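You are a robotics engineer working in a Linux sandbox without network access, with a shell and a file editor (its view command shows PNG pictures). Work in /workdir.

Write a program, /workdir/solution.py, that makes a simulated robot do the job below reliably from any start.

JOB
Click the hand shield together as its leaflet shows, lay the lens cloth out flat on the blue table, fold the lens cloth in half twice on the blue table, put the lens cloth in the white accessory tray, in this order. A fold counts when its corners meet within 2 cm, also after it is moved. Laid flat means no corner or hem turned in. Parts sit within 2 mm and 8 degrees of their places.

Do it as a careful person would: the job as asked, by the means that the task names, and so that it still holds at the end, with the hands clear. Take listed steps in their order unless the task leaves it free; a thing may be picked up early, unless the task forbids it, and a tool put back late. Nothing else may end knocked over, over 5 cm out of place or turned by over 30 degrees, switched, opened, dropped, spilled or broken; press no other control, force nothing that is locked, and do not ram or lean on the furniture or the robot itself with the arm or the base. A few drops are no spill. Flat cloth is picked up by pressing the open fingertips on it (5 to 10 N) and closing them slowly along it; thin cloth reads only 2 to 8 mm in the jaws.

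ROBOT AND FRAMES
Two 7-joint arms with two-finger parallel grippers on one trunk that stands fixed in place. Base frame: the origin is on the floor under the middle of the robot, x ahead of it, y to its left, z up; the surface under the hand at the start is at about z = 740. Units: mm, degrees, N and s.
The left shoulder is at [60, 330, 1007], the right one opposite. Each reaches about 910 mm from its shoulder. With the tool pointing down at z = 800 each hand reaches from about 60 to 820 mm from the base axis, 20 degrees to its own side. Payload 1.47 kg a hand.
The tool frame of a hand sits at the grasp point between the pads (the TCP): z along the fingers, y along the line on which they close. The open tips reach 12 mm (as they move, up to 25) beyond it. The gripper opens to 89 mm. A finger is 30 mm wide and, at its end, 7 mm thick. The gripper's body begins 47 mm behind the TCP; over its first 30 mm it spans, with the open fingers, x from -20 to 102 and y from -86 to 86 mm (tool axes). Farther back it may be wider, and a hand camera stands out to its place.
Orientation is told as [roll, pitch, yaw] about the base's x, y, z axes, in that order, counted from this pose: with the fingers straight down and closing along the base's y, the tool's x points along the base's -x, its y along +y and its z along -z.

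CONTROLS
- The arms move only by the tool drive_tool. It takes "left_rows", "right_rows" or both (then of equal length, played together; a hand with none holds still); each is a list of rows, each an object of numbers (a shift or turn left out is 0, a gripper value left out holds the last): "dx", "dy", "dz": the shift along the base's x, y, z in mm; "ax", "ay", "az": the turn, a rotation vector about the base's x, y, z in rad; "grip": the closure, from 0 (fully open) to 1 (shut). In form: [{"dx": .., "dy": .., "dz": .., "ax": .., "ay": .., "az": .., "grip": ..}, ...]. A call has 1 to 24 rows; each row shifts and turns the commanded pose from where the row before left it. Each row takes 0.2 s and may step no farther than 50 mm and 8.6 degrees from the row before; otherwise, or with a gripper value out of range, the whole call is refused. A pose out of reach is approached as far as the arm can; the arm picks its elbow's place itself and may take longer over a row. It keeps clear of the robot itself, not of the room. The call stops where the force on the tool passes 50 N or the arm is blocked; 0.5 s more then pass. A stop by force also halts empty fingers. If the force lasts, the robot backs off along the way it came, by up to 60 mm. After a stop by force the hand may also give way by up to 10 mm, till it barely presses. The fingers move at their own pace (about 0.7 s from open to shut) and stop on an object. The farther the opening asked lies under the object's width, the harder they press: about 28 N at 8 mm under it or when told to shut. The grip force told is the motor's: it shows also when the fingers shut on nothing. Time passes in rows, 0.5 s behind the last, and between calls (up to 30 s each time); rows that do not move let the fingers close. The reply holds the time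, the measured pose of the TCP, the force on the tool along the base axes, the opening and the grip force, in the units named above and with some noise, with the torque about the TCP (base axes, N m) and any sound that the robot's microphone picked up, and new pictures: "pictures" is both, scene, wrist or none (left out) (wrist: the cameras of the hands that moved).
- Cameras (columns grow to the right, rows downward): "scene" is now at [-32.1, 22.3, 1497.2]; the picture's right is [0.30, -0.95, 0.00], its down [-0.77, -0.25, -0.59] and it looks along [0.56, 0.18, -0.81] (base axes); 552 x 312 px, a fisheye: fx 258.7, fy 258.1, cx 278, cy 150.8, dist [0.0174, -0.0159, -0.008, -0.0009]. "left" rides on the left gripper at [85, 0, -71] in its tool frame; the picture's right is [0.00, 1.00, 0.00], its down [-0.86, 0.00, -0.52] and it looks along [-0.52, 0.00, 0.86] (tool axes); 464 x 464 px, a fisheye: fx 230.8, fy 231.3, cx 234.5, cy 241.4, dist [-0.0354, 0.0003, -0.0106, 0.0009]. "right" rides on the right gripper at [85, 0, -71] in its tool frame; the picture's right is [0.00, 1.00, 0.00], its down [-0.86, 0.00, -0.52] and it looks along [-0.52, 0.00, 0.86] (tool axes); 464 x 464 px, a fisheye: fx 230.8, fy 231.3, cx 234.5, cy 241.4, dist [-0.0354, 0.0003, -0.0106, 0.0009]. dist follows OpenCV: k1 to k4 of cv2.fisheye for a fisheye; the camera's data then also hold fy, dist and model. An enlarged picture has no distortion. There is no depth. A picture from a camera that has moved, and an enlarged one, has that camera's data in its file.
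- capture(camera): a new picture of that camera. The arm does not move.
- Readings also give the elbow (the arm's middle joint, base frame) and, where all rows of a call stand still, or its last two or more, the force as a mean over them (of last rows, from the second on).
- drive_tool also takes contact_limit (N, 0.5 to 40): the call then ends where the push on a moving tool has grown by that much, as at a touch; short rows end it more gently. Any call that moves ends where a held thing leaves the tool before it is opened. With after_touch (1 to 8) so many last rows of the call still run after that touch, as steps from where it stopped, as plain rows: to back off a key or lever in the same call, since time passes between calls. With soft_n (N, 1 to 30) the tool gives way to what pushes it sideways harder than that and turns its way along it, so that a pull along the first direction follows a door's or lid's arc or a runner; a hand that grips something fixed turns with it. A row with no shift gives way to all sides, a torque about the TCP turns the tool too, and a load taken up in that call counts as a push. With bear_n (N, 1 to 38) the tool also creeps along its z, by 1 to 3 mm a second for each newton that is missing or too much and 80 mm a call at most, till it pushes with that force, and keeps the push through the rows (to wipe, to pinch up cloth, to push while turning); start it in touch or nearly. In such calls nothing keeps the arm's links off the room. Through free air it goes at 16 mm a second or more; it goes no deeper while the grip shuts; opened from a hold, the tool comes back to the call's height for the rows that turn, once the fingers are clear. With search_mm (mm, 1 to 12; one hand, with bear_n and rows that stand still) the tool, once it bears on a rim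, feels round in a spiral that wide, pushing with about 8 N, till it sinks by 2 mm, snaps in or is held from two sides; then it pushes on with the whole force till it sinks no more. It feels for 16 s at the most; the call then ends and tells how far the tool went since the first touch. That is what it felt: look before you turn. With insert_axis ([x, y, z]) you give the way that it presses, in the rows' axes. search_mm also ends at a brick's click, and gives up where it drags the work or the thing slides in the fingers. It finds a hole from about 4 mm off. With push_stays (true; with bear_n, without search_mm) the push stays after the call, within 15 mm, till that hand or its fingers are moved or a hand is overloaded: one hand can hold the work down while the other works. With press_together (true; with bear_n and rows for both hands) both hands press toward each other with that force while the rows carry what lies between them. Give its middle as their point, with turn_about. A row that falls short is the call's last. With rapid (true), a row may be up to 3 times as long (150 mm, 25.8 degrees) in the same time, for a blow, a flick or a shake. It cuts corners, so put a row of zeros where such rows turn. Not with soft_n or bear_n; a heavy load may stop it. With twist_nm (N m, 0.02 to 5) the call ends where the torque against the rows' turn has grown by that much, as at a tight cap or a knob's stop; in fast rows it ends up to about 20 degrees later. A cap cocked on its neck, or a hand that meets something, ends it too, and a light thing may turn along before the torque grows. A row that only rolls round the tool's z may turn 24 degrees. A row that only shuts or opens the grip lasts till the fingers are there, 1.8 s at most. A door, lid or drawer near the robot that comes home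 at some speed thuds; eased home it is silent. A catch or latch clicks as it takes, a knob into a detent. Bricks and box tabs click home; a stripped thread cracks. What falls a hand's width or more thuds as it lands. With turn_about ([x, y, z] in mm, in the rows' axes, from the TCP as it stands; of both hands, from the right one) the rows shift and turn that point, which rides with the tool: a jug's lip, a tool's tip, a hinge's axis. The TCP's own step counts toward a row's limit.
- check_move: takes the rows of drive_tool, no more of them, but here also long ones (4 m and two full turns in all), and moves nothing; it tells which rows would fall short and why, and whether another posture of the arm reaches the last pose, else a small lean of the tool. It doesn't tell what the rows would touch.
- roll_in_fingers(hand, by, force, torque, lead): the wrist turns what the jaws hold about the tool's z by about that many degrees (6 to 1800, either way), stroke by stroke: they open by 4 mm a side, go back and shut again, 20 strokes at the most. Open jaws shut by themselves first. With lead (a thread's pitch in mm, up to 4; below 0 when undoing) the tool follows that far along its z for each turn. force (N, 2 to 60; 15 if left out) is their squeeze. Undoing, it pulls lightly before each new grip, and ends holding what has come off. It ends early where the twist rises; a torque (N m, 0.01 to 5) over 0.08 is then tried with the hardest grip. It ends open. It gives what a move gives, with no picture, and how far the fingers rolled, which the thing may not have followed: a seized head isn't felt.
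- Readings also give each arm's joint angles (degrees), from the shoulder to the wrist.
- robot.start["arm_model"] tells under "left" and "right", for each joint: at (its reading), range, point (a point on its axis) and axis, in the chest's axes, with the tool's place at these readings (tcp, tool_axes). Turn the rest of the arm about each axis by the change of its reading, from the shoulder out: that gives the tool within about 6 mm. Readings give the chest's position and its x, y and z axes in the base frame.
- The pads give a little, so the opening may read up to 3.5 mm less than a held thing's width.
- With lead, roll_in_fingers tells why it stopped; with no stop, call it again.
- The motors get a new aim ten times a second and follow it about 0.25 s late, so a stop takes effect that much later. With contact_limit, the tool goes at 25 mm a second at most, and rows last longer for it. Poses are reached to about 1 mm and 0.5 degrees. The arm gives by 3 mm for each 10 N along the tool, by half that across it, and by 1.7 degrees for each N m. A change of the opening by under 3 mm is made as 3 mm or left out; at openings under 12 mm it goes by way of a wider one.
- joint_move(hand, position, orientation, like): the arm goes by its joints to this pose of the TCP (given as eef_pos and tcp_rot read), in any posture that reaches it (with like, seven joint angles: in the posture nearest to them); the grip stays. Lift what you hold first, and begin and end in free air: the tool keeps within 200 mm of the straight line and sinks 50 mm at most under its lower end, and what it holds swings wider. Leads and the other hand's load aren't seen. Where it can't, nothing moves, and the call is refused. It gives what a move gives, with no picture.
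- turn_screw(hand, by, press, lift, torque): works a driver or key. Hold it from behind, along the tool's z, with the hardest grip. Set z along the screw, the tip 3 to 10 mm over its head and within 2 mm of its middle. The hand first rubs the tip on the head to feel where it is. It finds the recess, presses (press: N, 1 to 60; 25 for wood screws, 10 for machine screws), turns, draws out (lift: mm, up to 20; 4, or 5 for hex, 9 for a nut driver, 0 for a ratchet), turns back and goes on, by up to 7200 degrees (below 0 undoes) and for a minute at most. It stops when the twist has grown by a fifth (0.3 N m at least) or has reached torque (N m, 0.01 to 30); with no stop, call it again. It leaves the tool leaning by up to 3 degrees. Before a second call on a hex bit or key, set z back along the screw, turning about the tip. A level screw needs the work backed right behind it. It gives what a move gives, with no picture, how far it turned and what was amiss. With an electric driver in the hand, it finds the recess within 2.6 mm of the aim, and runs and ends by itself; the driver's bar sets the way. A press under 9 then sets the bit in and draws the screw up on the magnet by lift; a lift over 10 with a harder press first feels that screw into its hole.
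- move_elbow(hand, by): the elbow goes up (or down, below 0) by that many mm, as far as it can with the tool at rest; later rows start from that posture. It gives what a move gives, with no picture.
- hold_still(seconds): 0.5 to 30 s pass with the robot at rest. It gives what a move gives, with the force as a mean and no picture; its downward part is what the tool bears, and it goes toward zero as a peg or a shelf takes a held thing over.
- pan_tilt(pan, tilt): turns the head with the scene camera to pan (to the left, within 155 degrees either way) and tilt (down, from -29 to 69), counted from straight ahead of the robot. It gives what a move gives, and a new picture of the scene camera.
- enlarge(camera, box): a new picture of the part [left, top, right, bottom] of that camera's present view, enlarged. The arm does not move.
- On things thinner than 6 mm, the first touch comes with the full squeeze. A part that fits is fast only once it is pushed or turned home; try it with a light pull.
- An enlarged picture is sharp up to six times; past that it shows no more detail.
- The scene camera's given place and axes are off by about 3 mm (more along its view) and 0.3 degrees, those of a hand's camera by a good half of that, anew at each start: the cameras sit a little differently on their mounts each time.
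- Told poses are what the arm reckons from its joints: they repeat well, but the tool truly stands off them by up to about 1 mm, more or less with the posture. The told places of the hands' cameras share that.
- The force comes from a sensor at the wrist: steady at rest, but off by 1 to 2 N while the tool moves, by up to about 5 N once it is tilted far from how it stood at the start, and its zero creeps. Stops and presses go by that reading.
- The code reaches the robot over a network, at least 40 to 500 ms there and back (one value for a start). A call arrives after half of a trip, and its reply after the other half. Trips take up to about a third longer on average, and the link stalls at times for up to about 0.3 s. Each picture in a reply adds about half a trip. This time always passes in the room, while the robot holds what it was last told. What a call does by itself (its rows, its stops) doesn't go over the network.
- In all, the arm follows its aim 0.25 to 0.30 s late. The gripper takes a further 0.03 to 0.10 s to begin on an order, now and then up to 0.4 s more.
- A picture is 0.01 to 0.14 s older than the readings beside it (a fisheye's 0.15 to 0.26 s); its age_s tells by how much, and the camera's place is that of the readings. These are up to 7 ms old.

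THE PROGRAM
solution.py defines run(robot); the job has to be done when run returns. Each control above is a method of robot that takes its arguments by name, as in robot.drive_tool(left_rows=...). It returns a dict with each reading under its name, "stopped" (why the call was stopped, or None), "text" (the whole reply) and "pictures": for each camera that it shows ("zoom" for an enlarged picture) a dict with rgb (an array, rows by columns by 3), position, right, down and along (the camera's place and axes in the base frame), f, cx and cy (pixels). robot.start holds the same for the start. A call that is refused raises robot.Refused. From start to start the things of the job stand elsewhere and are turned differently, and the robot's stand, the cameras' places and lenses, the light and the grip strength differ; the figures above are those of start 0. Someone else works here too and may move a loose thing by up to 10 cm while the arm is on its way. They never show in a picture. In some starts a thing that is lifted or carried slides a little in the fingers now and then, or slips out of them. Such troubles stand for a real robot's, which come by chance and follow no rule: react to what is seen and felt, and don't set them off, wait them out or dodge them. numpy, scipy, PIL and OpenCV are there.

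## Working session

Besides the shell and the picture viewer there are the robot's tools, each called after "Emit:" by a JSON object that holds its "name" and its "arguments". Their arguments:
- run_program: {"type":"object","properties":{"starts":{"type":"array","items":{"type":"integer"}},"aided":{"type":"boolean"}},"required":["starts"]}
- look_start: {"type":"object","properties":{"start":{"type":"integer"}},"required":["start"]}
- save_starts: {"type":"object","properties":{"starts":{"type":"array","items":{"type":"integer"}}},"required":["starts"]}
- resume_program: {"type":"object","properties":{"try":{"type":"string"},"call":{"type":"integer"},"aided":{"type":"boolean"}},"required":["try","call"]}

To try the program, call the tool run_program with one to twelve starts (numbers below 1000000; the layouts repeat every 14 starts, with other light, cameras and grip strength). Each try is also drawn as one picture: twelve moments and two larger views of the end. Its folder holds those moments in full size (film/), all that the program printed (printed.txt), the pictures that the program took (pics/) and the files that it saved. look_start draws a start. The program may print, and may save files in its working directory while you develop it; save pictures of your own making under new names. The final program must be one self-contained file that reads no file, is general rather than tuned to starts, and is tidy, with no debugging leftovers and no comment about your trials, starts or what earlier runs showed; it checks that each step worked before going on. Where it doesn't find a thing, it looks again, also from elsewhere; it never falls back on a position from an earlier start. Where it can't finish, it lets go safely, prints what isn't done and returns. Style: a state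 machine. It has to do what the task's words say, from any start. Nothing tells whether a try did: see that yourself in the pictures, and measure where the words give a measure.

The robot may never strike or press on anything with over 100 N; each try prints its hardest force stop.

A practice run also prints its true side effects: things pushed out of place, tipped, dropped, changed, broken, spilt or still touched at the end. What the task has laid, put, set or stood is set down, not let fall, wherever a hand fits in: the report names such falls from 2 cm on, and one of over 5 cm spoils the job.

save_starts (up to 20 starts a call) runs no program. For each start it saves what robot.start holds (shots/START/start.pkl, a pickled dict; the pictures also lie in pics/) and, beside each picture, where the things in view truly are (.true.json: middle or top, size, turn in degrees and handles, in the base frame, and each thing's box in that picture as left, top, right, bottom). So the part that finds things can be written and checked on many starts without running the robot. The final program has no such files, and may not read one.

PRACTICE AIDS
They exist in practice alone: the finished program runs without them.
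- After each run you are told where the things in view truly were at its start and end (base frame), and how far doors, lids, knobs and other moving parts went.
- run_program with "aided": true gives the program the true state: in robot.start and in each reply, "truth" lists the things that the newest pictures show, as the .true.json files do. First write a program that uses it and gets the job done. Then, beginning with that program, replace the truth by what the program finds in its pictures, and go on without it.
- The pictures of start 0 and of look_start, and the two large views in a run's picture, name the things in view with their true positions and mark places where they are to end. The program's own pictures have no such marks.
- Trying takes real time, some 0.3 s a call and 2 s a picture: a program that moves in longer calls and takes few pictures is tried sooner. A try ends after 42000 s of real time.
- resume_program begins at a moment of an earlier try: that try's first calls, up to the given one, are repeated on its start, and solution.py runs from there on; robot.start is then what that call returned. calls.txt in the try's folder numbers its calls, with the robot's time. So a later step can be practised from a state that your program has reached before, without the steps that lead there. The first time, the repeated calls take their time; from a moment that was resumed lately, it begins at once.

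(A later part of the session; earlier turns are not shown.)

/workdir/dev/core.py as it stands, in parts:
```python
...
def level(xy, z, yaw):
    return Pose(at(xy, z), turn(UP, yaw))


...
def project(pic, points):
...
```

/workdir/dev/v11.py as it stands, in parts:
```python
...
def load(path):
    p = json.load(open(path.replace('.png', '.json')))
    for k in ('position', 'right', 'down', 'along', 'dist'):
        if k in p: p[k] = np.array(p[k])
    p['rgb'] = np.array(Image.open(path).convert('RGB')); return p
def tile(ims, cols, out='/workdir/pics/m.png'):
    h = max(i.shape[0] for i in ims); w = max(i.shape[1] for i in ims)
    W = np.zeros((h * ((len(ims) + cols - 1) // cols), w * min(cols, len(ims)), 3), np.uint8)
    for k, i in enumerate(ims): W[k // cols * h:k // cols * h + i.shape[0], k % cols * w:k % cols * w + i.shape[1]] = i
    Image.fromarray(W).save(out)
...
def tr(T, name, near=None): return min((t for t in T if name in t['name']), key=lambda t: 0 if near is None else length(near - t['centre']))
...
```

Emit:
{"name": "run_program", "arguments": {"starts": [56,66,60,63,67,61,58,64], "aided": true}}

```text
start 56: the program ran to its end; ended at 152 s after 107 calls; force stops 0; side effects: none; picture: runs/030_start56/film.png
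truly, at the start (base frame, mm): clear cover glass middle [640.0, 12.0, 759.0], turned -90.0 degrees; dark green filter glass middle [560.0, 12.0, 759.0], turned -90.0 degrees; clear cover glass middle [480.0, 12.0, 759.0], turned -90.0 degrees; yellow glass retainer middle [360.0, -14.0, 756.0], turned 65.0 degrees; black shield grip middle [346.0, 214.0, 762.0], turned 180.0 degrees; lens cloth middle [489.0, 511.0, 760.0], its own corners [[486.0, 614.0, 741.0], [547.0, 531.0, 741.0], [427.0, 400.0, 741.0], [446.0, 423.0, 780.0]], 22% lying open; blue table top [670.0, 490.0, 740.0], turned -90.0 degrees; white accessory tray top [519.0, 743.0, 744.0], turned -71.0 degrees; short kitting board middle [520.0, 130.0, 749.0], turned -90.0 degrees; hand shield middle [554.0, 208.0, 766.0], turned -90.0 degrees; shield leaflet middle [833.0, 427.0, 873.0], turned -97.0 degrees
truly, at the end (base frame, mm): clear cover glass middle [601.0, 209.0, 760.0], turned -90.0 degrees; dark green filter glass middle [588.0, 158.0, 777.0], turned -92.0 degrees; clear cover glass middle [480.0, 12.0, 759.0], turned -90.0 degrees; yellow glass retainer middle [360.0, -14.0, 756.0], turned 65.0 degrees; black shield grip middle [346.0, 214.0, 762.0], turned 180.0 degrees; lens cloth middle [489.0, 511.0, 760.0], its own corners [[486.0, 614.0, 741.0], [547.0, 531.0, 741.0], [427.0, 400.0, 741.0], [446.0, 423.0, 780.0]], 22% lying open; blue table top [670.0, 490.0, 740.0], turned -90.0 degrees; white accessory tray top [519.0, 743.0, 744.0], turned -71.0 degrees; short kitting board middle [520.0, 130.0, 749.0], turned -90.0 degrees; hand shield middle [554.0, 208.0, 766.0], turned -90.0 degrees
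LINE_UP stopped in row 6 (left hand): the held thing left the tool; the commanded pose is now the measured one
SURVEY the window holder is not where it was
SURVEY the window holder is not in sight
FIND_PART the dark green filter glass is not in sight
SURVEY the window holder is not in sight
SURVEY the window holder is not where it was
SURVEY the window holder is not in sight
SURVEY the window holder is not where it was
SURVEY the window holder is not in sight
GIVE_UP 152.3

start 66: the program ran to its end; ended at 286 s after 153 calls; force stops 0; side effects: none; picture: runs/030_start66/film.png
truly, at the start (base frame, mm): clear cover glass middle [640.0, 12.0, 759.0], turned -90.0 degrees; dark green filter glass middle [560.0, 12.0, 759.0], turned -90.0 degrees; clear cover glass middle [480.0, 12.0, 759.0], turned -90.0 degrees; yellow glass retainer middle [355.0, -69.0, 753.0], turned 83.0 degrees; black shield grip middle [374.0, 258.0, 764.0], turned 21.0 degrees; lens cloth middle [520.0, 543.0, 760.0], its own corners [[517.0, 641.0, 741.0], [579.0, 552.0, 741.0], [447.0, 447.0, 742.0], [474.0, 462.0, 744.0]], 26% lying open; blue table top [670.0, 490.0, 740.0], turned -90.0 degrees; white accessory tray top [512.0, 785.0, 744.0], turned -105.0 degrees; short kitting board middle [520.0, 130.0, 749.0], turned -90.0 degrees; hand shield middle [554.0, 208.0, 766.0], turned -90.0 degrees
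truly, at the end (base frame, mm): clear cover glass middle [607.0, 204.0, 760.0], turned -90.0 degrees; dark green filter glass middle [608.0, 204.0, 763.0], turned -91.0 degrees; clear cover glass middle [607.0, 204.0, 766.0], turned -91.0 degrees; yellow glass retainer middle [608.0, 204.0, 774.0], turned 90.0 degrees; black shield grip middle [473.0, 205.0, 774.0], turned -91.0 degrees; lens cloth middle [520.0, 543.0, 760.0], its own corners [[517.0, 641.0, 741.0], [579.0, 552.0, 741.0], [447.0, 447.0, 742.0], [474.0, 462.0, 744.0]], 26% lying open; hand shield middle [561.0, 205.0, 766.0], turned -90.0 degrees; short kitting board middle [520.0, 130.0, 749.0], turned -90.0 degrees; shield leaflet middle [803.0, 402.0, 873.0], turned -91.0 degrees
DONE 285.4

start 60: the program ran to its end; ended at 400 s after 253 calls; force stops 0; side effects: none; picture: runs/030_start60/film.png
truly, at the start (base frame, mm): clear cover glass middle [690.0, -138.0, 759.0], turned -90.0 degrees; dark green filter glass middle [610.0, -138.0, 759.0], turned -90.0 degrees; clear cover glass middle [530.0, -138.0, 759.0], turned -90.0 degrees; yellow glass retainer middle [412.0, -225.0, 753.0], turned 81.0 degrees; black shield grip middle [434.0, 55.0, 771.0], turned 0.0 degrees; lens cloth middle [524.0, 328.0, 759.0], its own corners [[500.0, 421.0, 741.0], [573.0, 345.0, 741.0], [487.0, 219.0, 741.0], [482.0, 248.0, 741.0]], 19% lying open; blue table top [720.0, 340.0, 740.0], turned -90.0 degrees; white accessory tray top [551.0, 582.0, 744.0], turned -72.0 degrees; hand shield middle [604.0, 58.0, 766.0], turned -90.0 degrees; short kitting board middle [570.0, -20.0, 749.0], turned -90.0 degrees
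truly, at the end (base frame, mm): clear cover glass middle [653.0, 57.0, 760.0], turned -90.0 degrees; dark green filter glass middle [653.0, 57.0, 763.0], turned -90.0 degrees; clear cover glass middle [529.0, -138.0, 759.0], turned -91.0 degrees; yellow glass retainer middle [412.0, -225.0, 753.0], turned 81.0 degrees; black shield grip middle [434.0, 55.0, 771.0], turned 0.0 degrees; lens cloth middle [524.0, 328.0, 759.0], its own corners [[500.0, 421.0, 741.0], [573.0, 345.0, 741.0], [487.0, 219.0, 741.0], [482.0, 248.0, 741.0]], 19% lying open; blue table top [720.0, 340.0, 740.0], turned -90.0 degrees; white accessory tray top [551.0, 582.0, 744.0], turned -72.0 degrees; short kitting board middle [570.0, -20.0, 749.0], turned -90.0 degrees; hand shield middle [606.0, 56.0, 766.0], turned -90.0 degrees; white accessory tray middle [551.0, 582.0, 755.0], turned -72.0 degrees
LINE_UP the part has slid in the fingers
LINE_UP the part has slid in the fingers
LINE_UP the part has slid in the fingers
LINE_UP the part has slid in the fingers
LINE_UP the part has slid in the fingers
LINE_UP the part has slid in the fingers
LINE_UP the part has slid in the fingers
LINE_UP the part has slid in the fingers
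LINE_UP the part has slid in the fingers
GIVE_UP 399.8

start 63: the program ran to its end; ended at 263 s after 182 calls; force stops 0; side effects: none; picture: runs/030_start63/film.png
truly, at the start (base frame, mm): clear cover glass middle [690.0, -188.0, 759.0], turned -90.0 degrees; dark green filter glass middle [610.0, -188.0, 759.0], turned -90.0 degrees; clear cover glass middle [530.0, -188.0, 759.0], turned -90.0 degrees; yellow glass retainer middle [446.0, -244.0, 756.0], turned 113.0 degrees; black shield grip middle [434.0, 5.0, 771.0], turned 0.0 degrees; lens cloth middle [575.0, 262.0, 760.0], its own corners [[566.0, 359.0, 741.0], [634.0, 281.0, 743.0], [538.0, 159.0, 741.0], [574.0, 181.0, 760.0]], 19% lying open; blue table top [720.0, 290.0, 740.0], turned -90.0 degrees; white accessory tray top [634.0, 535.0, 744.0], turned -92.0 degrees; short kitting board middle [570.0, -70.0, 749.0], turned -90.0 degrees; hand shield middle [604.0, 8.0, 766.0], turned -90.0 degrees
truly, at the end (base frame, mm): clear cover glass middle [655.0, 6.0, 760.0], turned -90.0 degrees; dark green filter glass middle [610.0, -188.0, 759.0], turned -90.0 degrees; clear cover glass middle [529.0, -187.0, 759.0], turned -90.0 degrees; yellow glass retainer middle [446.0, -244.0, 756.0], turned 113.0 degrees; black shield grip middle [434.0, 5.0, 771.0], turned 0.0 degrees; lens cloth middle [575.0, 262.0, 760.0], its own corners [[566.0, 359.0, 741.0], [634.0, 281.0, 743.0], [538.0, 159.0, 741.0], [574.0, 181.0, 760.0]], 19% lying open; blue table top [720.0, 290.0, 740.0], turned -90.0 degrees; white accessory tray top [634.0, 535.0, 744.0], turned -92.0 degrees; short kitting board middle [570.0, -70.0, 749.0], turned -90.0 degrees; hand shield middle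 [608.0, 5.0, 766.0], turned -90.0 degrees; white accessory tray middle [634.0, 535.0, 755.0], turned -92.0 degrees
CHECK_PART the part does not sit in its place
LINE_UP the clear cover glass does not go in
LINE_UP the clear cover glass touched before the rim
LINE_UP the window holder is not where it was
SEAT_PART the clear cover glass jams
SEAT_PART the clear cover glass jams
LINE_UP the clear cover glass touched before the rim
SEAT_PART the clear cover glass jams
SEAT_PART the clear cover glass jams
SEAT_PART the clear cover glass jams
GIVE_UP 263.0

start 67: the program ran to its end; ended at 142 s after 90 calls; force stops 0; side effects: none; picture: runs/030_start67/film.png
truly, at the start (base frame, mm): clear cover glass middle [690.0, -188.0, 759.0], turned -90.0 degrees; dark green filter glass middle [610.0, -188.0, 759.0], turned -90.0 degrees; clear cover glass middle [530.0, -188.0, 759.0], turned -90.0 degrees; yellow glass retainer middle [419.0, -261.0, 755.0], turned -126.0 degrees; black shield grip middle [434.0, 5.0, 771.0], turned 0.0 degrees; lens cloth middle [609.0, 289.0, 760.0], its own corners [[601.0, 386.0, 741.0], [653.0, 289.0, 742.0], [552.0, 202.0, 742.0], [566.0, 228.0, 778.0]], 18% lying open; blue table top [720.0, 290.0, 740.0], turned -90.0 degrees; white accessory tray top [596.0, 521.0, 744.0], turned -103.0 degrees; hand shield middle [604.0, 8.0, 766.0], turned -90.0 degrees; short kitting board middle [570.0, -70.0, 749.0], turned -90.0 degrees
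truly, at the end (base frame, mm): clear cover glass middle [650.0, 5.0, 760.0], turned -91.0 degrees; dark green filter glass middle [610.0, -188.0, 759.0], turned -90.0 degrees; clear cover glass middle [530.0, -188.0, 759.0], turned -90.0 degrees; yellow glass retainer middle [419.0, -261.0, 755.0], turned -126.0 degrees; black shield grip middle [434.0, 5.0, 771.0], turned 0.0 degrees; lens cloth middle [609.0, 289.0, 760.0], its own corners [[601.0, 386.0, 741.0], [653.0, 289.0, 742.0], [552.0, 202.0, 742.0], [566.0, 228.0, 778.0]], 18% lying open; blue table top [720.0, 290.0, 740.0], turned -90.0 degrees; white accessory tray top [596.0, 521.0, 744.0], turned -103.0 degrees; hand shield middle [603.0, 6.0, 766.0], turned -91.0 degrees; short kitting board middle [570.0, -70.0, 749.0], turned -90.0 degrees; white accessory tray middle [596.0, 521.0, 755.0], turned -103.0 degrees; shield leaflet middle [882.0, 244.0, 873.0], turned -96.0 degrees
SURVEY the window holder is not where it was
SURVEY the window holder is not where it was
LINE_UP stopped in row 8 (right hand): the held thing left the tool; the commanded pose is now the measured one
SURVEY the window holder is not where it was
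SURVEY the window holder is not where it was
SURVEY the window holder is not where it was
SURVEY the window holder is not where it was
SURVEY the window holder is not where it was
SURVEY the window holder is not where it was
GIVE_UP 142.4

start 61: the program ran to its end; ended at 175 s after 119 calls; force stops 0; side effects: none; picture: runs/030_start61/film.png
truly, at the start (base frame, mm): clear cover glass middle [690.0, -138.0, 759.0], turned -90.0 degrees; dark green filter glass middle [610.0, -138.0, 759.0], turned -90.0 degrees; clear cover glass middle [530.0, -138.0, 759.0], turned -90.0 degrees; yellow glass retainer middle [419.0, -192.0, 756.0], turned 33.0 degrees; black shield grip middle [434.0, 55.0, 771.0], turned 0.0 degrees; lens cloth middle [566.0, 354.0, 757.0], its own corners [[563.0, 451.0, 741.0], [623.0, 362.0, 742.0], [509.0, 255.0, 741.0], [557.0, 278.0, 760.0]], 20% lying open; blue table top [720.0, 340.0, 740.0], turned -90.0 degrees; white accessory tray top [503.0, 583.0, 744.0], turned -95.0 degrees; short kitting board middle [570.0, -20.0, 749.0], turned -90.0 degrees; hand shield middle [604.0, 58.0, 766.0], turned -90.0 degrees
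truly, at the end (base frame, mm): clear cover glass middle [657.0, 60.0, 760.0], turned -90.0 degrees; dark green filter glass middle [657.0, 60.0, 763.0], turned -90.0 degrees; clear cover glass middle [658.0, 59.0, 766.0], turned -90.0 degrees; yellow glass retainer middle [657.0, 60.0, 774.0], turned 90.0 degrees; black shield grip middle [522.0, 60.0, 774.0], turned -90.0 degrees; lens cloth middle [566.0, 354.0, 757.0], its own corners [[563.0, 451.0, 741.0], [623.0, 362.0, 742.0], [509.0, 255.0, 741.0], [557.0, 278.0, 760.0]], 20% lying open; blue table top [720.0, 340.0, 740.0], turned -90.0 degrees; white accessory tray top [503.0, 583.0, 744.0], turned -95.0 degrees; hand shield middle [611.0, 60.0, 766.0], turned -90.0 degrees; short kitting board middle [570.0, -20.0, 749.0], turned -90.0 degrees; white accessory tray middle [503.0, 583.0, 755.0], turned -95.0 degrees
DONE 174.6

start 58: the program ran to its end; ended at 231 s after 149 calls; force stops 0; side effects: none; picture: runs/030_start58/film.png
truly, at the start (base frame, mm): clear cover glass middle [640.0, 12.0, 759.0], turned -90.0 degrees; dark green filter glass middle [560.0, 12.0, 759.0], turned -90.0 degrees; clear cover glass middle [480.0, 12.0, 759.0], turned -90.0 degrees; yellow glass retainer middle [383.0, -55.0, 756.0], turned 46.0 degrees; black shield grip middle [384.0, 205.0, 771.0], turned 0.0 degrees; lens cloth middle [461.0, 463.0, 760.0], its own corners [[434.0, 566.0, 741.0], [471.0, 438.0, 741.0], [422.0, 347.0, 741.0], [493.0, 382.0, 770.0]], 21% lying open; blue table top [670.0, 490.0, 740.0], turned -90.0 degrees; white accessory tray top [500.0, 763.0, 744.0], turned -86.0 degrees; short kitting board middle [520.0, 130.0, 749.0], turned -90.0 degrees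; hand shield middle [554.0, 208.0, 766.0], turned -90.0 degrees; shield leaflet middle [815.0, 456.0, 873.0], turned -87.0 degrees
truly, at the end (base frame, mm): clear cover glass middle [605.0, 207.0, 760.0], turned -90.0 degrees; dark green filter glass middle [605.0, 206.0, 763.0], turned -90.0 degrees; clear cover glass middle [604.0, 207.0, 766.0], turned -90.0 degrees; yellow glass retainer middle [605.0, 207.0, 774.0], turned 90.0 degrees; black shield grip middle [470.0, 206.0, 774.0], turned -90.0 degrees; lens cloth middle [461.0, 463.0, 760.0], its own corners [[434.0, 566.0, 741.0], [471.0, 438.0, 741.0], [422.0, 347.0, 741.0], [493.0, 382.0, 770.0]], 21% lying open; hand shield middle [558.0, 206.0, 766.0], turned -90.0 degrees; short kitting board middle [520.0, 130.0, 749.0], turned -90.0 degrees
LINE_UP the part has slid in the fingers
DONE 230.8

start 64: the program ran to its end; ended at 241 s after 159 calls; force stops 0; side effects: none; picture: runs/030_start64/film.png
truly, at the start (base frame, mm): clear cover glass middle [690.0, -138.0, 759.0], turned -90.0 degrees; dark green filter glass middle [610.0, -138.0, 759.0], turned -90.0 degrees; clear cover glass middle [530.0, -138.0, 759.0], turned -90.0 degrees; yellow glass retainer middle [448.0, -138.0, 756.0], turned -90.0 degrees; black shield grip middle [434.0, 55.0, 771.0], turned 0.0 degrees; lens cloth middle [574.0, 271.0, 760.0], its own corners [[549.0, 383.0, 741.0], [624.0, 298.0, 742.0], [525.0, 169.0, 755.0], [575.0, 186.0, 791.0]], 21% lying open; blue table top [720.0, 340.0, 740.0], turned -90.0 degrees; white accessory tray top [552.0, 615.0, 744.0], turned -71.0 degrees; hand shield middle [604.0, 58.0, 766.0], turned -90.0 degrees; short kitting board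 middle [570.0, -20.0, 749.0], turned -90.0 degrees; shield leaflet middle [873.0, 232.0, 873.0], turned -88.0 degrees
truly, at the end (base frame, mm): clear cover glass middle [652.0, 60.0, 760.0], turned -90.0 degrees; dark green filter glass middle [651.0, 60.0, 763.0], turned -90.0 degrees; clear cover glass middle [651.0, 61.0, 766.0], turned -91.0 degrees; yellow glass retainer middle [651.0, 60.0, 774.0], turned -90.0 degrees; black shield grip middle [516.0, 61.0, 774.0], turned -90.0 degrees; lens cloth middle [574.0, 271.0, 760.0], its own corners [[549.0, 383.0, 741.0], [624.0, 298.0, 742.0], [525.0, 169.0, 754.0], [576.0, 187.0, 792.0]], 21% lying open; blue table top [720.0, 340.0, 740.0], turned -90.0 degrees; white accessory tray top [552.0, 615.0, 744.0], turned -71.0 degrees; hand shield middle [605.0, 60.0, 766.0], turned -91.0 degrees; short kitting board middle [570.0, -20.0, 749.0], turned -90.0 degrees; white accessory tray middle [552.0, 615.0, 755.0], turned -71.0 degrees
SEAT_PART the clear cover glass jams
LINE_UP the part has slid in the fingers
DONE 240.3
```

```bash
cd /workdir/dev; sed -i 's/s\/ cover\\\[\[^ \]\*\/\/g; s\/ green\\\[\[^ \]\*\/\/; //' cl.sh; cat cl.sh; echo ==== 56; W=200 ./cl.sh 030_start56 | sed -n '/locate dark/,$p' | head -60; echo ==== 67;  W=200 ./cl.sh 030_start67 | head -90
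```

```text
#!/bin/bash
sed 's/ J\[[-0-9,]*\]//g; s/ r \[3[23][0-9.]*,-4[78][^w]*w88...0..//; s/ l \[3[23][0-9.]*,4[78][^w]*w88...0..//; s/ leaflet[^ ]*//; s/stopped in row \([0-9]*\) ([a-z]* hand): the force on the tool changed.*/TOUCH\1/' /workdir/runs/$1/log.txt | if [ -z "$T" ]; then sed 's/ T\[[-0-9.,]*\]//g'; else cat; fi | cut -c1-${W:-170}
==== 56
    locate dark green filter glass [560.7  13.3 759.5] yaw 89.8 tilt 0.0 share 1.00
    locate dark green filter glass [480.3  13.9 759.5] yaw 89.3 tilt 0.0 share 0.86
    locate dark green filter glass [588.8 204.1 784.5] yaw 90.5 tilt 16.7 share 0.68
    locate dark green filter glass [352.2 218.4 757.6] yaw 68.8 tilt 25.9 share 0.63
t51.6 l [561.1,97.7,848.7] [-0.3,-0.2,89.8] F[0.0,-0.1,-0.3] w63.2/0.0  
  pic 007_find cover[601,209,760]y-90t0 green[560,12,759]y-90t0 cover[480,12,759]y-90t0 glass[360,-14,756]y65t0 shield[346,214,762]y180t104 shield[554,208,766]y-90t0
    locate dark green filter glass [560.   11.6 759.5] yaw 89.7 tilt 0.0 share 0.91
== PICK_PART
t53.2 l [559.9,11.0,823.7] [-0.2,-0.2,89.8] F[0.1,0.1,0.2] w66.4/0.0  
t55.6 l [560.0,11.0,779.4] [-0.2,-0.2,89.8] F[0.1,0.0,-0.3] w66.4/0.0  
t56.6 l [560.0,11.1,779.6] [-0.3,-0.2,89.8] F[0.2,0.0,-0.2] w66.4/0.0  
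t57.9 l [560.1,11.0,778.6] [0.2,0.0,89.8] F[0.0,0.1,-0.3] w66.4/0.0  
t59.1 l [559.7,12.1,778.6] [0.2,0.0,89.8] F[0.0,0.0,0.0] w66.4/0.0  
t60.3 l [560.7,11.3,779.5] [-0.3,-0.2,89.8] F[0.0,-0.1,-0.1] w66.4/0.0  
t61.5 l [560.2,11.4,779.2] [0.2,0.0,89.8] F[0.1,0.1,-0.3] w66.4/0.0  
t62.8 l [560.3,11.5,779.3] [0.2,0.0,89.8] F[0.3,0.1,0.0] w50.9/19.0  
== LINE_UP
t63.8 l [560.3,12.3,820.3] [0.3,0.0,89.8] F[0.0,0.1,-0.9] w50.9/18.4  
t65.7 l [600.8,207.5,820.6] [-0.2,0.0,90.1] F[0.0,0.0,0.2] w46.4/0.3 stopped in row 6 (left hand): the held thing left the tool; the comman 
!! stopped in row 6 (left hand): the held thing left the tool; the commanded pose is now the measured one
== CLEAR_HANDS
t67.1 l [600.0,208.0,885.5] [-0.2,0.0,90.0] F[0.4,0.0,-0.6] w58.4/0.0  
t68.3 l [600.5,207.2,885.7] [-0.2,0.0,90.0] F[0.2,0.0,-0.1] w58.4/0.1  
t69.7  
== SURVEY
t73.0 l [395.6,191.3,1027.7] [0.0,8.2,180.0] F[0.1,-0.1,-0.2] w70.4/0.1  
  pic 008_survey cover[601,209,760]y-90t0 green[588,158,777]y-92t7 cover[480,12,759]y-90t0 glass[360,-14,756]y65t0 shield[346,214,762]y180t104 shield[554,208,766]y-90t0
    locate window holder [595.7 209.9 774.1] yaw 81.3 tilt 22.3 share 0.81
    locate window holder [593.7 156.2 755.4] yaw 88.7 tilt 3.9 share 0.65
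    locate window holder [576.8 242.1 747.2] yaw -7.1 tilt 29.6 share 0.38
    locate window holder [506.1 247.5 703. ] yaw 93.1 tilt 26.2 share 0.49
t77.5 l [611.4,297.4,860.7] [0.1,0.1,81.3] F[0.0,0.1,-0.2] w70.4/0.0  
  pic 009_measure cover[601,209,760]y-90t0 green[588,158,777]y-92t7 cover[480,12,759]y-90t0 glass[360,-14,756]y65t0 shield[346,214,762]y180t104 shield[554,208,766]y-90t0
    fit window holder [596.  209.5 753. ] yaw -97.1 moved [ 4.15 -1.23  0.  ] [0.  0.  1.6] share 0.29
    fit yellow retainer [592.4 201.3 768. ] yaw -94.5 moved [12.86 -3.54  0.  ] [0.  0.  4.2] share 0.25
!! the window holder is not where it was
== CLEAR_HANDS
t79.1 l [611.1,298.5,925.6] [0.1,0.1,81.3] F[-0.1,0.1,-0.4] w82.4/0.1  
t80.3 l [611.5,298.1,925.6] [0.1,0.1,81.3] F[-0.1,0.2,-0.3] w82.4/0.0  
t81.8  
== SURVEY
t85.2 l [426.0,39.5,1028.0] [-0.2,7.9,179.9] F[0.3,0.2,0.1] w70.4/0.0  
  pic 010_survey cover[601,209,760]y-90t0 green[588,158,777]y-92t7 cover[480,12,759]y-90t0 glass[360,-14,756]y65t0 shield[346,214,762]y180t104 shield[554,208,766]y-90t0
    locate window holder [601.5 209.3 762.2] yaw 89.9 tilt 0.0 share 0.69
    locate window holder [597.8 168.4 740.4] yaw 89.1 tilt 3.5 share 0.58
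    locate window holder [501.9 279.1 696. ] yaw 90.0 tilt 17.0 share 0.49
    locate window holder [629.  236.5 762.2] yaw -2.5 tilt 0.0 share 0.34
!! the window holder is not in sight
== CLEAR_HANDS
t87.6 l [417.3,39.4,1091.5] [-0.2,7.8,179.8] F[0.6,-0.1,-0.6] w82.4/0.1  
t88.8 l [417.1,39.5,1091.8] [-0.2,7.8,179.8] F[0.5,-0.2,0.1] w82.4/0.0  
t90.3  
== SURVEY
t92.0 l [356.5,119.9,1027.3] [0.1,8.0,179.9] F[0.3,-0.2,0.0] w70.4/0.1  
  pic 011_survey cover[601,209,760]y-90t0 green[588,158,777]y-92t7 cover[480,12,759]y-90t0 glass[360,-14,756]y65t0 shield[346,214,762]y180t104 shield[554,208,766]y-90t0
    locate window holder [592.6 206.2 776.3] yaw 84.1 tilt 13.2 share 0.77
    locate window holder [593.8 160.2 762.2] yaw 88.3 tilt 0.0 share 0.62
    locate window holder [500.  250.5 753. ] yaw 90.7 tilt 23.2 share 0.49
    locate window holder [625.2 237.2 762.2] yaw -0.5 tilt 0.0 share 0.29
t96.4 l [607.6,296.4,860.5] [0.2,-0.1,84.2] F[0.2,-0.2,0.0] w70.4/0.0  
==== 67
== PREPARE
lens left [-0.42  0.12  0.63]
lens right [ 0.13 -0.34  0.09]
t6.6 r [361.1,-152.6,1097.2] [0.4,-0.2,-0.1] F[-0.1,0.2,0.0] w88.8/0.1  
== SURVEY
t12.1 r [484.5,-80.0,1026.8] [-0.2,7.8,-179.9] F[0.0,-0.1,0.0] w70.0/0.0  
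  pic 001_survey cover[690,-188,759]y-90t0 green[610,-188,759]y-90t0 cover[530,-188,759]y-90t0 glass[419,-261,755]y-126t9 shield[434,5,771]y0t0 shield[604,8,766]y-90t0
    locate window holder [649.2   6.  771.6] yaw 89.1 tilt 5.4 share 0.99
    locate window holder [627.   45.7 751.3] yaw -3.6 tilt 23.3 share 0.39
    locate window holder [653.7 -25.1 746.7] yaw 175.9 tilt 42.4 share 0.53
    locate window holder [567.3 -29.3 828.6] yaw 123.0 tilt 50.7 share 0.36
t16.5 r [649.2,-76.5,859.1] [0.0,0.0,-91.2] F[0.0,0.1,0.1] w70.0/0.0  
  pic 002_measure cover[690,-188,759]y-90t0 green[610,-188,759]y-90t0 cover[530,-188,759]y-90t0 glass[419,-261,755]y-126t9 shield[434,5,771]y0t0 shield[604,8,766]y-90t0
    fit window holder [652.2   6.  753. ] yaw 89.8 moved [-3.   -1.15  0.  ] [0.  0.  0.7] share 0.50
    fit yellow retainer [642.6  20.4 768. ] yaw 89.9 moved [11.26  8.68  0.  ] [0.  0.  0.9] share 0.25
!! the window holder is not where it was
== CLEAR_HANDS
t18.3 r [648.8,-76.3,925.3] [0.1,0.0,-91.2] F[-0.1,0.2,0.5] w82.0/0.0  
t19.7 r [648.8,-76.4,924.6] [0.0,0.0,-91.2] F[-0.1,0.3,0.1] w82.0/0.1  
t21.2  
== SURVEY
t24.4 r [446.9,-9.8,1027.9] [0.1,8.1,-179.9] F[0.1,0.0,0.1] w70.0/0.0  
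  pic 003_survey cover[690,-188,759]y-90t0 green[610,-188,759]y-90t0 cover[530,-188,759]y-90t0 glass[419,-261,755]y-126t9 shield[434,5,771]y0t0 shield[604,8,766]y-90t0
    locate window holder [650.9   8.6 766.5] yaw 88.6 tilt 13.7 share 0.97
    locate window holder [679.8  43.8 762.2] yaw 9.0 tilt 0.0 share 0.21
    locate window holder [677.2 -20.2 762.2] yaw 179.6 tilt 0.0 share 0.29
    locate window holder [625.8  36.3 762.2] yaw 2.5 tilt 0.0 share 0.37
t28.6 r [647.7,-75.8,860.6] [0.2,-0.2,-91.2] F[0.1,0.3,-0.1] w70.0/0.1  
  pic 004_measure cover[690,-188,759]y-90t0 green[610,-188,759]y-90t0 cover[530,-188,759]y-90t0 glass[419,-261,755]y-126t9 shield[434,5,771]y0t0 shield[604,8,766]y-90t0
    fit window holder [650.9   5.9 753. ] yaw 89.9 moved [-3.6  -0.63  0.  ] [0.  0.  1.3] share 0.50
    fit yellow retainer [642.2  21.7 768. ] yaw 90.0 moved [11.97  8.47  0.  ] [0.  0.  1.4] share 0.27
!! the window holder is not where it was
== CLEAR_HANDS
t30.2 r [647.4,-75.9,925.9] [0.1,0.0,-91.2] F[0.0,0.0,-0.1] w82.0/0.0  
t31.5 r [647.8,-75.6,925.9] [0.1,0.0,-91.2] F[0.1,0.1,-0.1] w82.0/0.1  
t32.9 r [647.7,-75.7,926.1] [0.1,0.0,-91.2] F[0.0,0.0,0.0] w82.0/0.1  
== SURVEY
t36.2 r [477.3,-161.2,1028.3] [-0.3,8.0,180.0] F[0.3,-0.1,-0.2] w70.0/0.0  
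  pic 005_survey cover[690,-188,759]y-90t0 green[610,-188,759]y-90t0 cover[530,-188,759]y-90t0 glass[419,-261,755]y-126t9 shield[434,5,771]y0t0 shield[604,8,766]y-90t0
    locate window holder [648.    2.6 775.3] yaw 89.1 tilt 3.3 share 0.92
    locate window holder [552.3   5.1 683.2] yaw 90.4 tilt 8.6 share 0.71
    locate window holder [624.4  40.5 762.2] yaw -2.3 tilt 0.0 share 0.34
    locate window holder [553.    2.7 693.9] yaw 92.1 tilt 3.2 share 0.49
t40.4 r [650.4,-75.4,861.0] [-0.1,0.3,-90.9] F[0.0,-0.3,-0.2] w70.0/0.1  
  pic 006_measure cover[690,-188,759]y-90t0 green[610,-188,759]y-90t0 cover[530,-188,759]y-90t0 glass[419,-261,755]y-126t9 shield[434,5,771]y0t0 shield[604,8,766]y-90t0
    fit window holder [651.6   6.  753. ] yaw 89.8 moved [-3.55 -0.11  0.  ] [0.  0.  0.8] share 0.51
    fit yellow retainer [660.2  21.7 768. ] yaw 89.9 moved [12.34 -8.46  0.  ] [0.  0.  0.8] share 0.28
== FIND_PART
    locate clear cover glass [ 690.2 -187.3  767.4] yaw 90.5 tilt 4.3 share 1.00
    locate clear cover glass [ 532.9 -187.7  770.9] yaw 89.8 tilt 6.2 share 0.99
    locate clear cover glass [ 612.6 -187.7  759.5] yaw 90.0 tilt 0.0 share 0.98
    locate clear cover glass [551.8 -15.7 745.4] yaw 89.9 tilt 5.3 share 0.58
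t43.4 r [694.1,-273.0,849.1] [0.0,0.2,-89.5] F[0.1,-0.2,0.0] w70.0/0.1  
  pic 007_find cover[690,-188,759]y-90t0 green[610,-188,759]y-90t0 cover[530,-188,759]y-90t0 glass[419,-261,755]y-126t9 shield[434,5,771]y0t0 shield[604,8,766]y-90t0
    locate clear cover glass [ 691.7 -191.1  759.5] yaw 89.9 tilt 0.0 share 1.00
== PICK_PART
t45.0 r [691.6,-190.9,824.5] [-0.1,0.2,-90.0] F[0.1,-0.1,-0.2] w66.0/0.1  
t47.5 r [692.3,-190.7,779.6] [0.0,0.2,-90.0] F[0.1,-0.1,0.0] w66.0/0.1  
t48.5  
t49.8 r [691.2,-191.1,778.5] [0.0,0.2,-90.0] F[0.0,-0.1,0.0] w66.0/0.0  
t51.0 r [692.1,-191.5,779.6] [0.0,-0.3,-90.5] F[0.0,0.1,-0.1] w66.0/0.0  
t52.3 r [691.0,-190.6,778.4] [0.0,0.2,-90.0] F[-0.1,0.1,-0.2] w66.0/0.1  
t53.5 r [691.8,-191.3,779.5] [0.0,0.2,-90.0] F[-0.1,-0.1,-0.2] w66.0/0.0  
t55.0 r [692.1,-190.8,779.9] [0.0,-0.2,-90.0] F[-0.1,-0.3,0.0] w50.9/18.6  
== LINE_UP
t56.0 r [691.5,-191.2,821.1] [-0.1,-0.2,-90.0] F[-0.2,-0.1,-0.6] w50.9/18.8  
t58.6 r [651.5,6.3,821.2] [-0.1,0.2,-90.4] F[-0.1,-0.3,-0.3] w50.9/17.4  
  pic 008_size_up cover[650,9,797]y-90t1 green[610,-188,759]y-90t0 cover[530,-188,759]y-90t0 glass[419,-261,755]y-126t9 shield[434,5,771]y0t0 shield[604,8,766]y-90t0
    fit clear cover glass [651.5   7.8 799.4] yaw 89.6 moved [ 1.38 -0.03 -0.82] [ 0.   0.5 -0. ] share 0.94
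t59.9 r [651.1,4.3,809.7] [-0.1,0.7,-90.4] F[0.0,-0.1,0.0] w50.9/17.6  
t60.9 r [651.1,4.2,799.8] [-0.1,0.7,-90.4] F[0.0,0.0,-0.1] w50.9/17.1  
t62.0 r [651.2,4.3,799.6] [-0.1,0.7,-90.4] F[0.0,0.0,-0.1] w50.9/16.0  
  pic 009_line_up cover[649,7,776]y-90t0 green[610,-188,759]y-90t0 cover[530,-188,759]y-90t0 glass[419,-261,755]y-126t9 shield[434,5,771]y0t0 shield[604,8,766]y-90t0
    fit window holder [650.4   5.7 753. ] yaw 89.8 moved [-0.33  1.14  0.  ] [0. 0. 0.] share 0.85
    fit clear cover glass [651.2   5.9 777.8] yaw 89.6 moved [-0.01  0.    0.  ] [0. 0. 0.] share 0.97
t64.2 r [652.4,5.6,798.0] [-5.2,0.8,-90.2] F[-1.0,0.0,5.4] w51.1/16.9  
t66.1 r [650.9,3.3,793.8] [-5.7,0.5,-90.4] F[0.0,0.7,0.0] w54.8/0.1 stopped in row 8 (right hand): the held thing left the tool; the comma 
!! stopped in row 8 (right hand): the held thing left the tool; the commanded pose is now the measured one
== CLEAR_HANDS
t68.3 r [657.3,2.3,857.8] [-5.8,0.5,-90.4] F[0.0,-0.1,-0.1] w67.2/0.0  
t69.5 r [657.1,3.0,858.2] [-5.7,0.5,-90.4] F[-0.2,0.1,-0.1] w67.2/0.0  
t71.0  
== SURVEY
t74.2 r [407.1,-76.9,1027.9] [-0.1,8.1,-179.8] F[0.0,-0.2,-0.1] w70.0/0.1  
  pic 010_survey cover[650,5,760]y-91t0 green[610,-188,759]y-90t0 cover[530,-188,759]y-90t0 glass[419,-261,755]y-126t9 shield[434,5,771]y0t0 shield[603,6,766]y-91t0
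    locate window holder [646.8   4.3 771.1] yaw 87.5 tilt 12.1 share 0.96
    locate window holder [624.7 -21.9 762.2] yaw -1.2 tilt 0.0 share 0.38
    locate window holder [666.   49.9 727.6] yaw 12.6 tilt 31.7 share 0.58
    locate window holder [677.4 -21.  704.6] yaw 177.0 tilt 28.2 share 0.61
t78.5 r [645.1,-77.6,860.3] [-0.1,0.0,-92.7] F[-0.1,0.0,0.1] w70.0/0.0  
```

```bash
cd /workdir/dev; cat > t9.py <<'E'
from v11 import *
def L(run,tag): return pickle.load(open(glob.glob(f'/workdir/runs/{run}/p_{tag}*.pkl')[0],'rb'))
ims=[]
for run,tag in (('030_start67','002'),('030_start56','009'),('030_start56','008'),('030_start63','006'),('030_start60','002'),('030_start67','011')):
    pic,P,R,w,T=L(run,tag); t=tr(T,'hand sh'); c=np.array(t['centre']); g=level(c[:2]+[46,0],753,90)
    im=pic['rgb'].copy(); q=project(pic,g([0,0,18])).astype(int); x0,y0=max(q[0]-115,0),max(q[1]-115,0)
    ims.append(cv2.resize(im[y0:y0+230,x0:x0+230],None,fx=2,fy=2,interpolation=cv2.INTER_CUBIC))
tile(ims,3)
E
python3 t9.py;  echo ==== 63; W=200 ./cl.sh 030_start63 | sed 's/ glass\[.*//' | grep -v locate | head -120
```

```text
==== 63
== PREPARE
lens left [-0.09 -0.62 -2.3 ]
lens right [-1.69  1.41  1.55]
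t7.0 r [422.1,-189.6,1031.9] [0.2,0.0,0.0] F[-0.2,0.3,-0.2] w88.8/0.0  
== SURVEY
t12.5 r [483.7,-79.6,1027.5] [0.3,7.9,-179.8] F[-0.2,0.3,-0.3] w70.0/0.1  
  pic 001_survey cover[690,-188,759]y-90t0 green[610,-188,759]y-90t0 cover[530,-188,759]y-90t0
t16.8 r [647.7,-74.2,860.3] [0.0,0.1,-91.2] F[-0.1,0.1,0.0] w70.0/0.1  
  pic 002_measure cover[690,-188,759]y-90t0 green[610,-188,759]y-90t0 cover[530,-188,759]y-90t0
    fit window holder [650.1   7.1 753. ] yaw 89.8 moved [-2.8  -1.01  0.  ] [0.  0.  1.1] share 0.51
    fit yellow retainer [640.9  22.2 768. ] yaw 89.8 moved [12.17  8.58  0.  ] [0.  0.  1.1] share 0.34
== FIND_PART
t19.8 r [691.6,-271.5,848.0] [0.0,0.0,-89.5] F[-0.4,0.1,0.1] w70.0/0.1  
  pic 003_find cover[690,-188,759]y-90t0 green[610,-188,759]y-90t0 cover[530,-188,759]y-90t0
== PICK_PART
t21.6 r [690.7,-187.3,823.3] [0.0,0.1,-90.1] F[-0.1,-0.2,0.0] w66.0/0.0  
t24.0 r [690.8,-188.0,779.0] [-0.1,0.1,-90.1] F[0.0,0.1,0.1] w66.0/0.0  
t25.1 r [690.5,-188.2,779.0] [0.0,0.1,-90.1] F[0.1,0.1,0.0] w66.0/0.0  
t26.4  
t27.7 r [689.9,-189.3,779.1] [0.0,0.1,-90.1] F[0.1,-0.2,0.2] w66.0/0.1  
t29.5 r [689.9,-189.3,779.1] [-0.1,0.1,-90.1] F[0.1,0.0,0.2] w50.8/16.7  
== LINE_UP
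t30.8 r [690.2,-189.4,820.9] [-0.1,0.1,-90.1] F[0.1,0.3,-0.2] w50.8/16.3  
t32.9 r [650.1,8.4,820.7] [0.0,-0.1,-90.1] F[-0.1,0.2,-0.1] w50.8/16.6  
  pic 004_size_up cover[650,9,801]y-90t1 green[610,-188,759]y-90t0 cover[530,-188,759]y-90t0
    fit clear cover glass [650.1   9.2 802.5] yaw 89.9 moved [0.87 0.03 2.82] [-0.   0.2  0. ] share 0.82
t34.3 r [650.5,8.0,806.1] [0.1,0.3,-90.1] F[-0.2,0.5,-0.2] w50.8/16.8  
t35.5 r [650.2,7.1,795.1] [0.0,0.3,-90.1] F[-0.4,0.3,0.1] w50.8/16.1  
t36.6 r [650.3,7.2,795.4] [0.0,0.3,-90.1] F[-0.2,0.2,-0.2] w50.8/16.5  
  pic 005_line_up cover[650,9,776]y-90t1 green[610,-188,759]y-90t0 cover[530,-188,759]y-90t0
    fit window holder [651.1   6.8 753. ] yaw 89.8 moved [-0.28 -0.97  0.  ] [0. 0. 0.] share 0.85
    fit clear cover glass [650.3   8.2 777.2] yaw 89.9 moved [0.04 0.   0.  ] [0. 0. 0.] share 1.00
t38.9 r [652.8,8.3,793.7] [-5.2,0.8,-90.2] F[-1.8,-1.4,5.6] w50.8/17.1  
t41.4 r [652.3,7.1,793.2] [-5.2,0.8,-90.0] F[-1.5,0.2,5.3] w50.8/16.1  
t43.9 r [651.8,3.7,789.7] [-5.6,0.2,-90.2] F[0.3,-0.5,-0.4] w50.8/16.7  
t46.1 r [652.5,3.7,786.9] [0.1,0.2,-90.2] F[-0.3,0.3,-0.4] w50.8/16.5  
== SEAT_PART
t47.5 r [652.8,3.5,780.7] [0.0,0.2,-90.2] F[0.1,-0.1,0.2] w50.8/16.2 TOUCH3
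t49.0 r [652.2,2.8,845.2] [0.0,0.1,-90.2] F[-0.2,0.1,-0.7] w62.8/0.1  
== CHECK_PART
t50.5 r [650.8,-77.9,860.6] [0.0,0.2,-90.2] F[-0.1,0.0,0.1] w62.8/0.0  
  pic 006_measure cover[652,5,760]y-90t0 green[610,-188,759]y-90t0 cover[530,-188,759]y-90t0
    fit window holder [651.8   3.7 753. ] yaw 89.7 moved [-3.09 -0.76  0.  ] [ 0.   0.  -0.1] share 0.52
    fit yellow retainer [647.7  12.7 768. ] yaw 89.7 moved [5.9  3.41 0.  ] [ 0.   0.  -0.1] share 0.42
!! the part does not sit in its place
== CLEAR_HANDS
t52.4 r [650.8,-78.5,926.0] [0.1,0.2,-90.2] F[-0.1,0.3,0.1] w74.8/0.0  
t53.7 r [650.6,-78.5,925.5] [0.0,0.1,-90.2] F[-0.2,0.3,0.0] w74.8/0.1  
t55.2  
== SURVEY
t58.5 r [445.0,-7.4,1027.9] [-0.1,8.0,-179.9] F[-0.1,-0.2,-0.6] w70.0/0.1  
  pic 007_survey cover[652,5,760]y-90t0 green[610,-188,759]y-90t0 cover[530,-188,759]y-90t0
t62.7 r [647.8,-77.9,860.6] [-0.2,0.0,-91.4] F[0.3,-0.1,-0.2] w70.0/0.0  
  pic 008_measure cover[652,5,760]y-90t0 green[610,-188,759]y-90t0 cover[530,-188,759]y-90t0
    fit window holder [651.8   3.8 753. ] yaw 89.8 moved [-1.99 -2.31  0.  ] [0. 0. 1.] share 0.63
    fit yellow retainer [647.4  12.8 768. ] yaw 89.7 moved [6.97 2.24 0.  ] [0. 0. 1.] share 0.42
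== FIND_PART
t65.8 r [529.4,-271.9,848.8] [0.1,0.0,-89.9] F[0.0,-0.1,-0.1] w70.0/0.1  
  pic 009_find cover[652,5,760]y-90t0 green[610,-188,759]y-90t0 cover[530,-188,759]y-90t0
== PICK_PART
t67.7 r [529.6,-187.3,824.5] [-0.1,-0.1,-90.0] F[-0.1,0.2,-0.1] w66.0/0.0  
t70.2 r [529.5,-187.7,779.0] [-0.1,-0.1,-90.0] F[-0.2,0.1,0.0] w66.0/0.1  
t71.2  
t72.5  
t73.8 r [529.7,-188.7,778.9] [-0.1,-0.1,-90.0] F[-0.2,-0.1,0.0] w66.0/0.0  
t75.7 r [529.8,-188.7,778.9] [-0.1,-0.1,-90.0] F[-0.2,0.0,0.1] w50.8/16.7  
== LINE_UP
t76.7 r [529.4,-189.0,821.6] [-0.1,-0.1,-90.0] F[-0.1,0.2,-0.2] w50.8/17.4  
t78.8 r [652.0,5.0,821.0] [-0.1,0.0,-89.9] F[-0.2,0.1,-0.5] w50.8/16.7  
  pic 010_size_up cover[652,5,760]y-90t0 green[610,-188,759]y-90t0 cover[652,6,801]y-90t1
    fit clear cover glass [651.7   5.3 802.7] yaw 90.1 moved [0.32 0.24 2.65] [-0.  0.  0.] share 0.81
t80.3 r [652.2,4.1,805.8] [-0.2,-0.1,-90.0] F[-0.2,0.0,-0.4] w50.8/16.8  
t81.4 r [652.3,4.1,795.9] [-0.2,-0.1,-90.0] F[-0.1,0.0,-0.2] w50.8/17.0  
t82.5 r [652.3,4.2,796.3] [-0.1,-0.1,-90.0] F[-0.1,0.1,0.0] w50.8/16.9  
  pic 011_line_up cover[652,5,760]y-90t0 green[610,-188,759]y-90t0 cover[652,5,776]y-90t1
    fit window holder [651.4   3.3 753. ] yaw 89.8 moved [-0.5   0.37  0.  ] [0. 0. 0.] share 0.85
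    fit clear cover glass [652.    4.7 778. ] yaw 90.0 moved [0.16 0.   0.  ] [0. 0. 0.] share 0.95
t84.8 r [653.4,4.7,793.7] [-5.2,0.4,-90.0] F[-1.7,-1.4,4.9] w50.8/16.7  
t87.2 r [652.1,2.9,791.3] [-5.7,-0.4,-90.2] F[-1.2,0.2,3.3] w50.8/16.6  
t89.7 r [652.6,3.8,791.1] [-5.7,-0.5,-90.3] F[-1.5,-1.7,3.4] w50.8/16.9  
t92.0 r [652.1,5.7,791.3] [-5.9,-0.3,-90.3] F[-1.5,-2.2,3.1] w50.8/16.7  
t94.3 r [652.1,5.8,791.3] [-5.8,-0.3,-90.2] F[0.2,-2.9,3.1] w50.8/16.8  
t96.6 r [652.2,8.2,791.6] [-5.8,-0.2,-90.3] F[-0.3,-0.7,2.5] w50.8/16.8  
t98.8 r [652.2,8.2,791.4] [-5.8,-0.3,-90.2] F[0.2,-1.6,3.5] w50.8/17.2  
!! the clear cover glass does not go in
== LINE_UP
t100.5 r [652.2,8.0,818.8] [-5.7,0.0,-90.3] F[0.0,0.2,-0.4] w50.8/16.8  
t102.6 r [651.6,4.8,819.8] [0.0,0.4,-90.3] F[-0.2,0.2,-0.3] w50.8/16.9  
  pic 012_size_up cover[652,9,760]y-89t0 green[610,-188,759]y-90t0 cover[651,5,800]y-90t1
    fit clear cover glass [651.5   5.3 801.6] yaw 89.7 moved [0.36 0.14 2.76] [ 0. -1.  0.] share 0.81
t104.1 r [651.7,4.2,804.2] [0.2,-0.6,-90.4] F[-0.2,0.1,-0.2] w50.8/17.2  
t105.5 r [651.8,4.5,796.5] [0.1,-0.6,-90.3] F[0.2,0.1,0.2] w50.8/16.5 TOUCH2
!! the clear cover glass touched before the rim
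== LINE_UP
t106.5 r [651.3,4.1,820.7] [0.2,-0.6,-90.3] F[-0.1,0.4,0.2] w50.8/16.8  
t107.8 r [651.4,3.1,821.4] [0.0,-0.1,-90.3] F[-0.1,0.1,-0.1] w50.8/16.6  
  pic 013_size_up cover[652,9,760]y-89t0 green[610,-188,759]y-90t0 cover[651,4,802]y-90t1
    fit clear cover glass [651.4   3.4 803.1] yaw 89.7 moved [0.37 0.02 2.74] [ 0. -1.  0.] share 0.82
t109.2 r [650.7,3.4,805.8] [0.3,-1.1,-90.3] F[-0.1,0.0,0.1] w50.8/17.5  
t110.3 r [651.0,3.1,796.5] [0.2,-1.1,-90.3] F[-0.2,-0.4,1.7] w50.8/16.7  
t111.4  
  pic 014_line_up cover[652,9,760]y-89t0 green[610,-188,759]y-90t0 cover[651,3,777]y-90t0
    fit window holder [650.4   3.6 753. ] yaw 89.8 moved [0.3  0.96 0.  ] [0. 0. 0.] share 0.15
!! the window holder is not where it was
== CLEAR_HANDS
t112.6 r [651.5,3.3,820.8] [0.3,-1.0,-90.3] F[-0.2,0.3,0.2] w50.8/17.0  
t114.7 r [529.5,-188.6,820.4] [-0.3,-0.1,-90.2] F[0.0,0.0,-0.3] w50.8/16.8  
t115.6 r [529.7,-188.3,798.0] [-0.3,-0.1,-90.2] F[-0.2,0.2,0.0] w50.8/17.1  
t117.5 r [530.4,-188.7,778.7] [-0.3,-0.1,-90.2] F[-0.1,0.0,0.2] w50.8/16.3 TOUCH6
t119.0 r [530.0,-188.2,844.1] [-0.2,-0.1,-90.2] F[-0.4,0.3,-0.2] w62.8/0.2  
t120.2 r [530.5,-187.9,843.8] [-0.3,-0.1,-90.2] F[-0.2,0.1,-0.3] w62.8/0.1  
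t121.7  
== SURVEY
t125.0 r [474.8,-163.1,1027.5] [0.1,8.3,-179.8] F[-0.2,0.1,-0.1] w70.0/0.0  
  pic 015_survey cover[652,9,760]y-89t0 green[610,-188,759]y-90t0 cover[530,-188,759]y-90t0
t129.2 r [649.8,-74.8,860.2] [0.0,0.2,-90.1] F[0.0,0.0,0.0] w70.0/0.0  
  pic 016_measure cover[652,9,760]y-89t0 green[610,-188,759]y-90t0 cover[530,-188,759]y-90t0
    fit window holder [651.6   7.9 753. ] yaw 90.5 moved [-1.46 -0.7   0.  ] [0.  0.  0.7] share 0.62
    fit yellow retainer [647.1  16.6 768. ] yaw 90.3 moved [7.17 3.83 0.  ] [0.  0.  0.5] share 0.42
== FIND_PART
```

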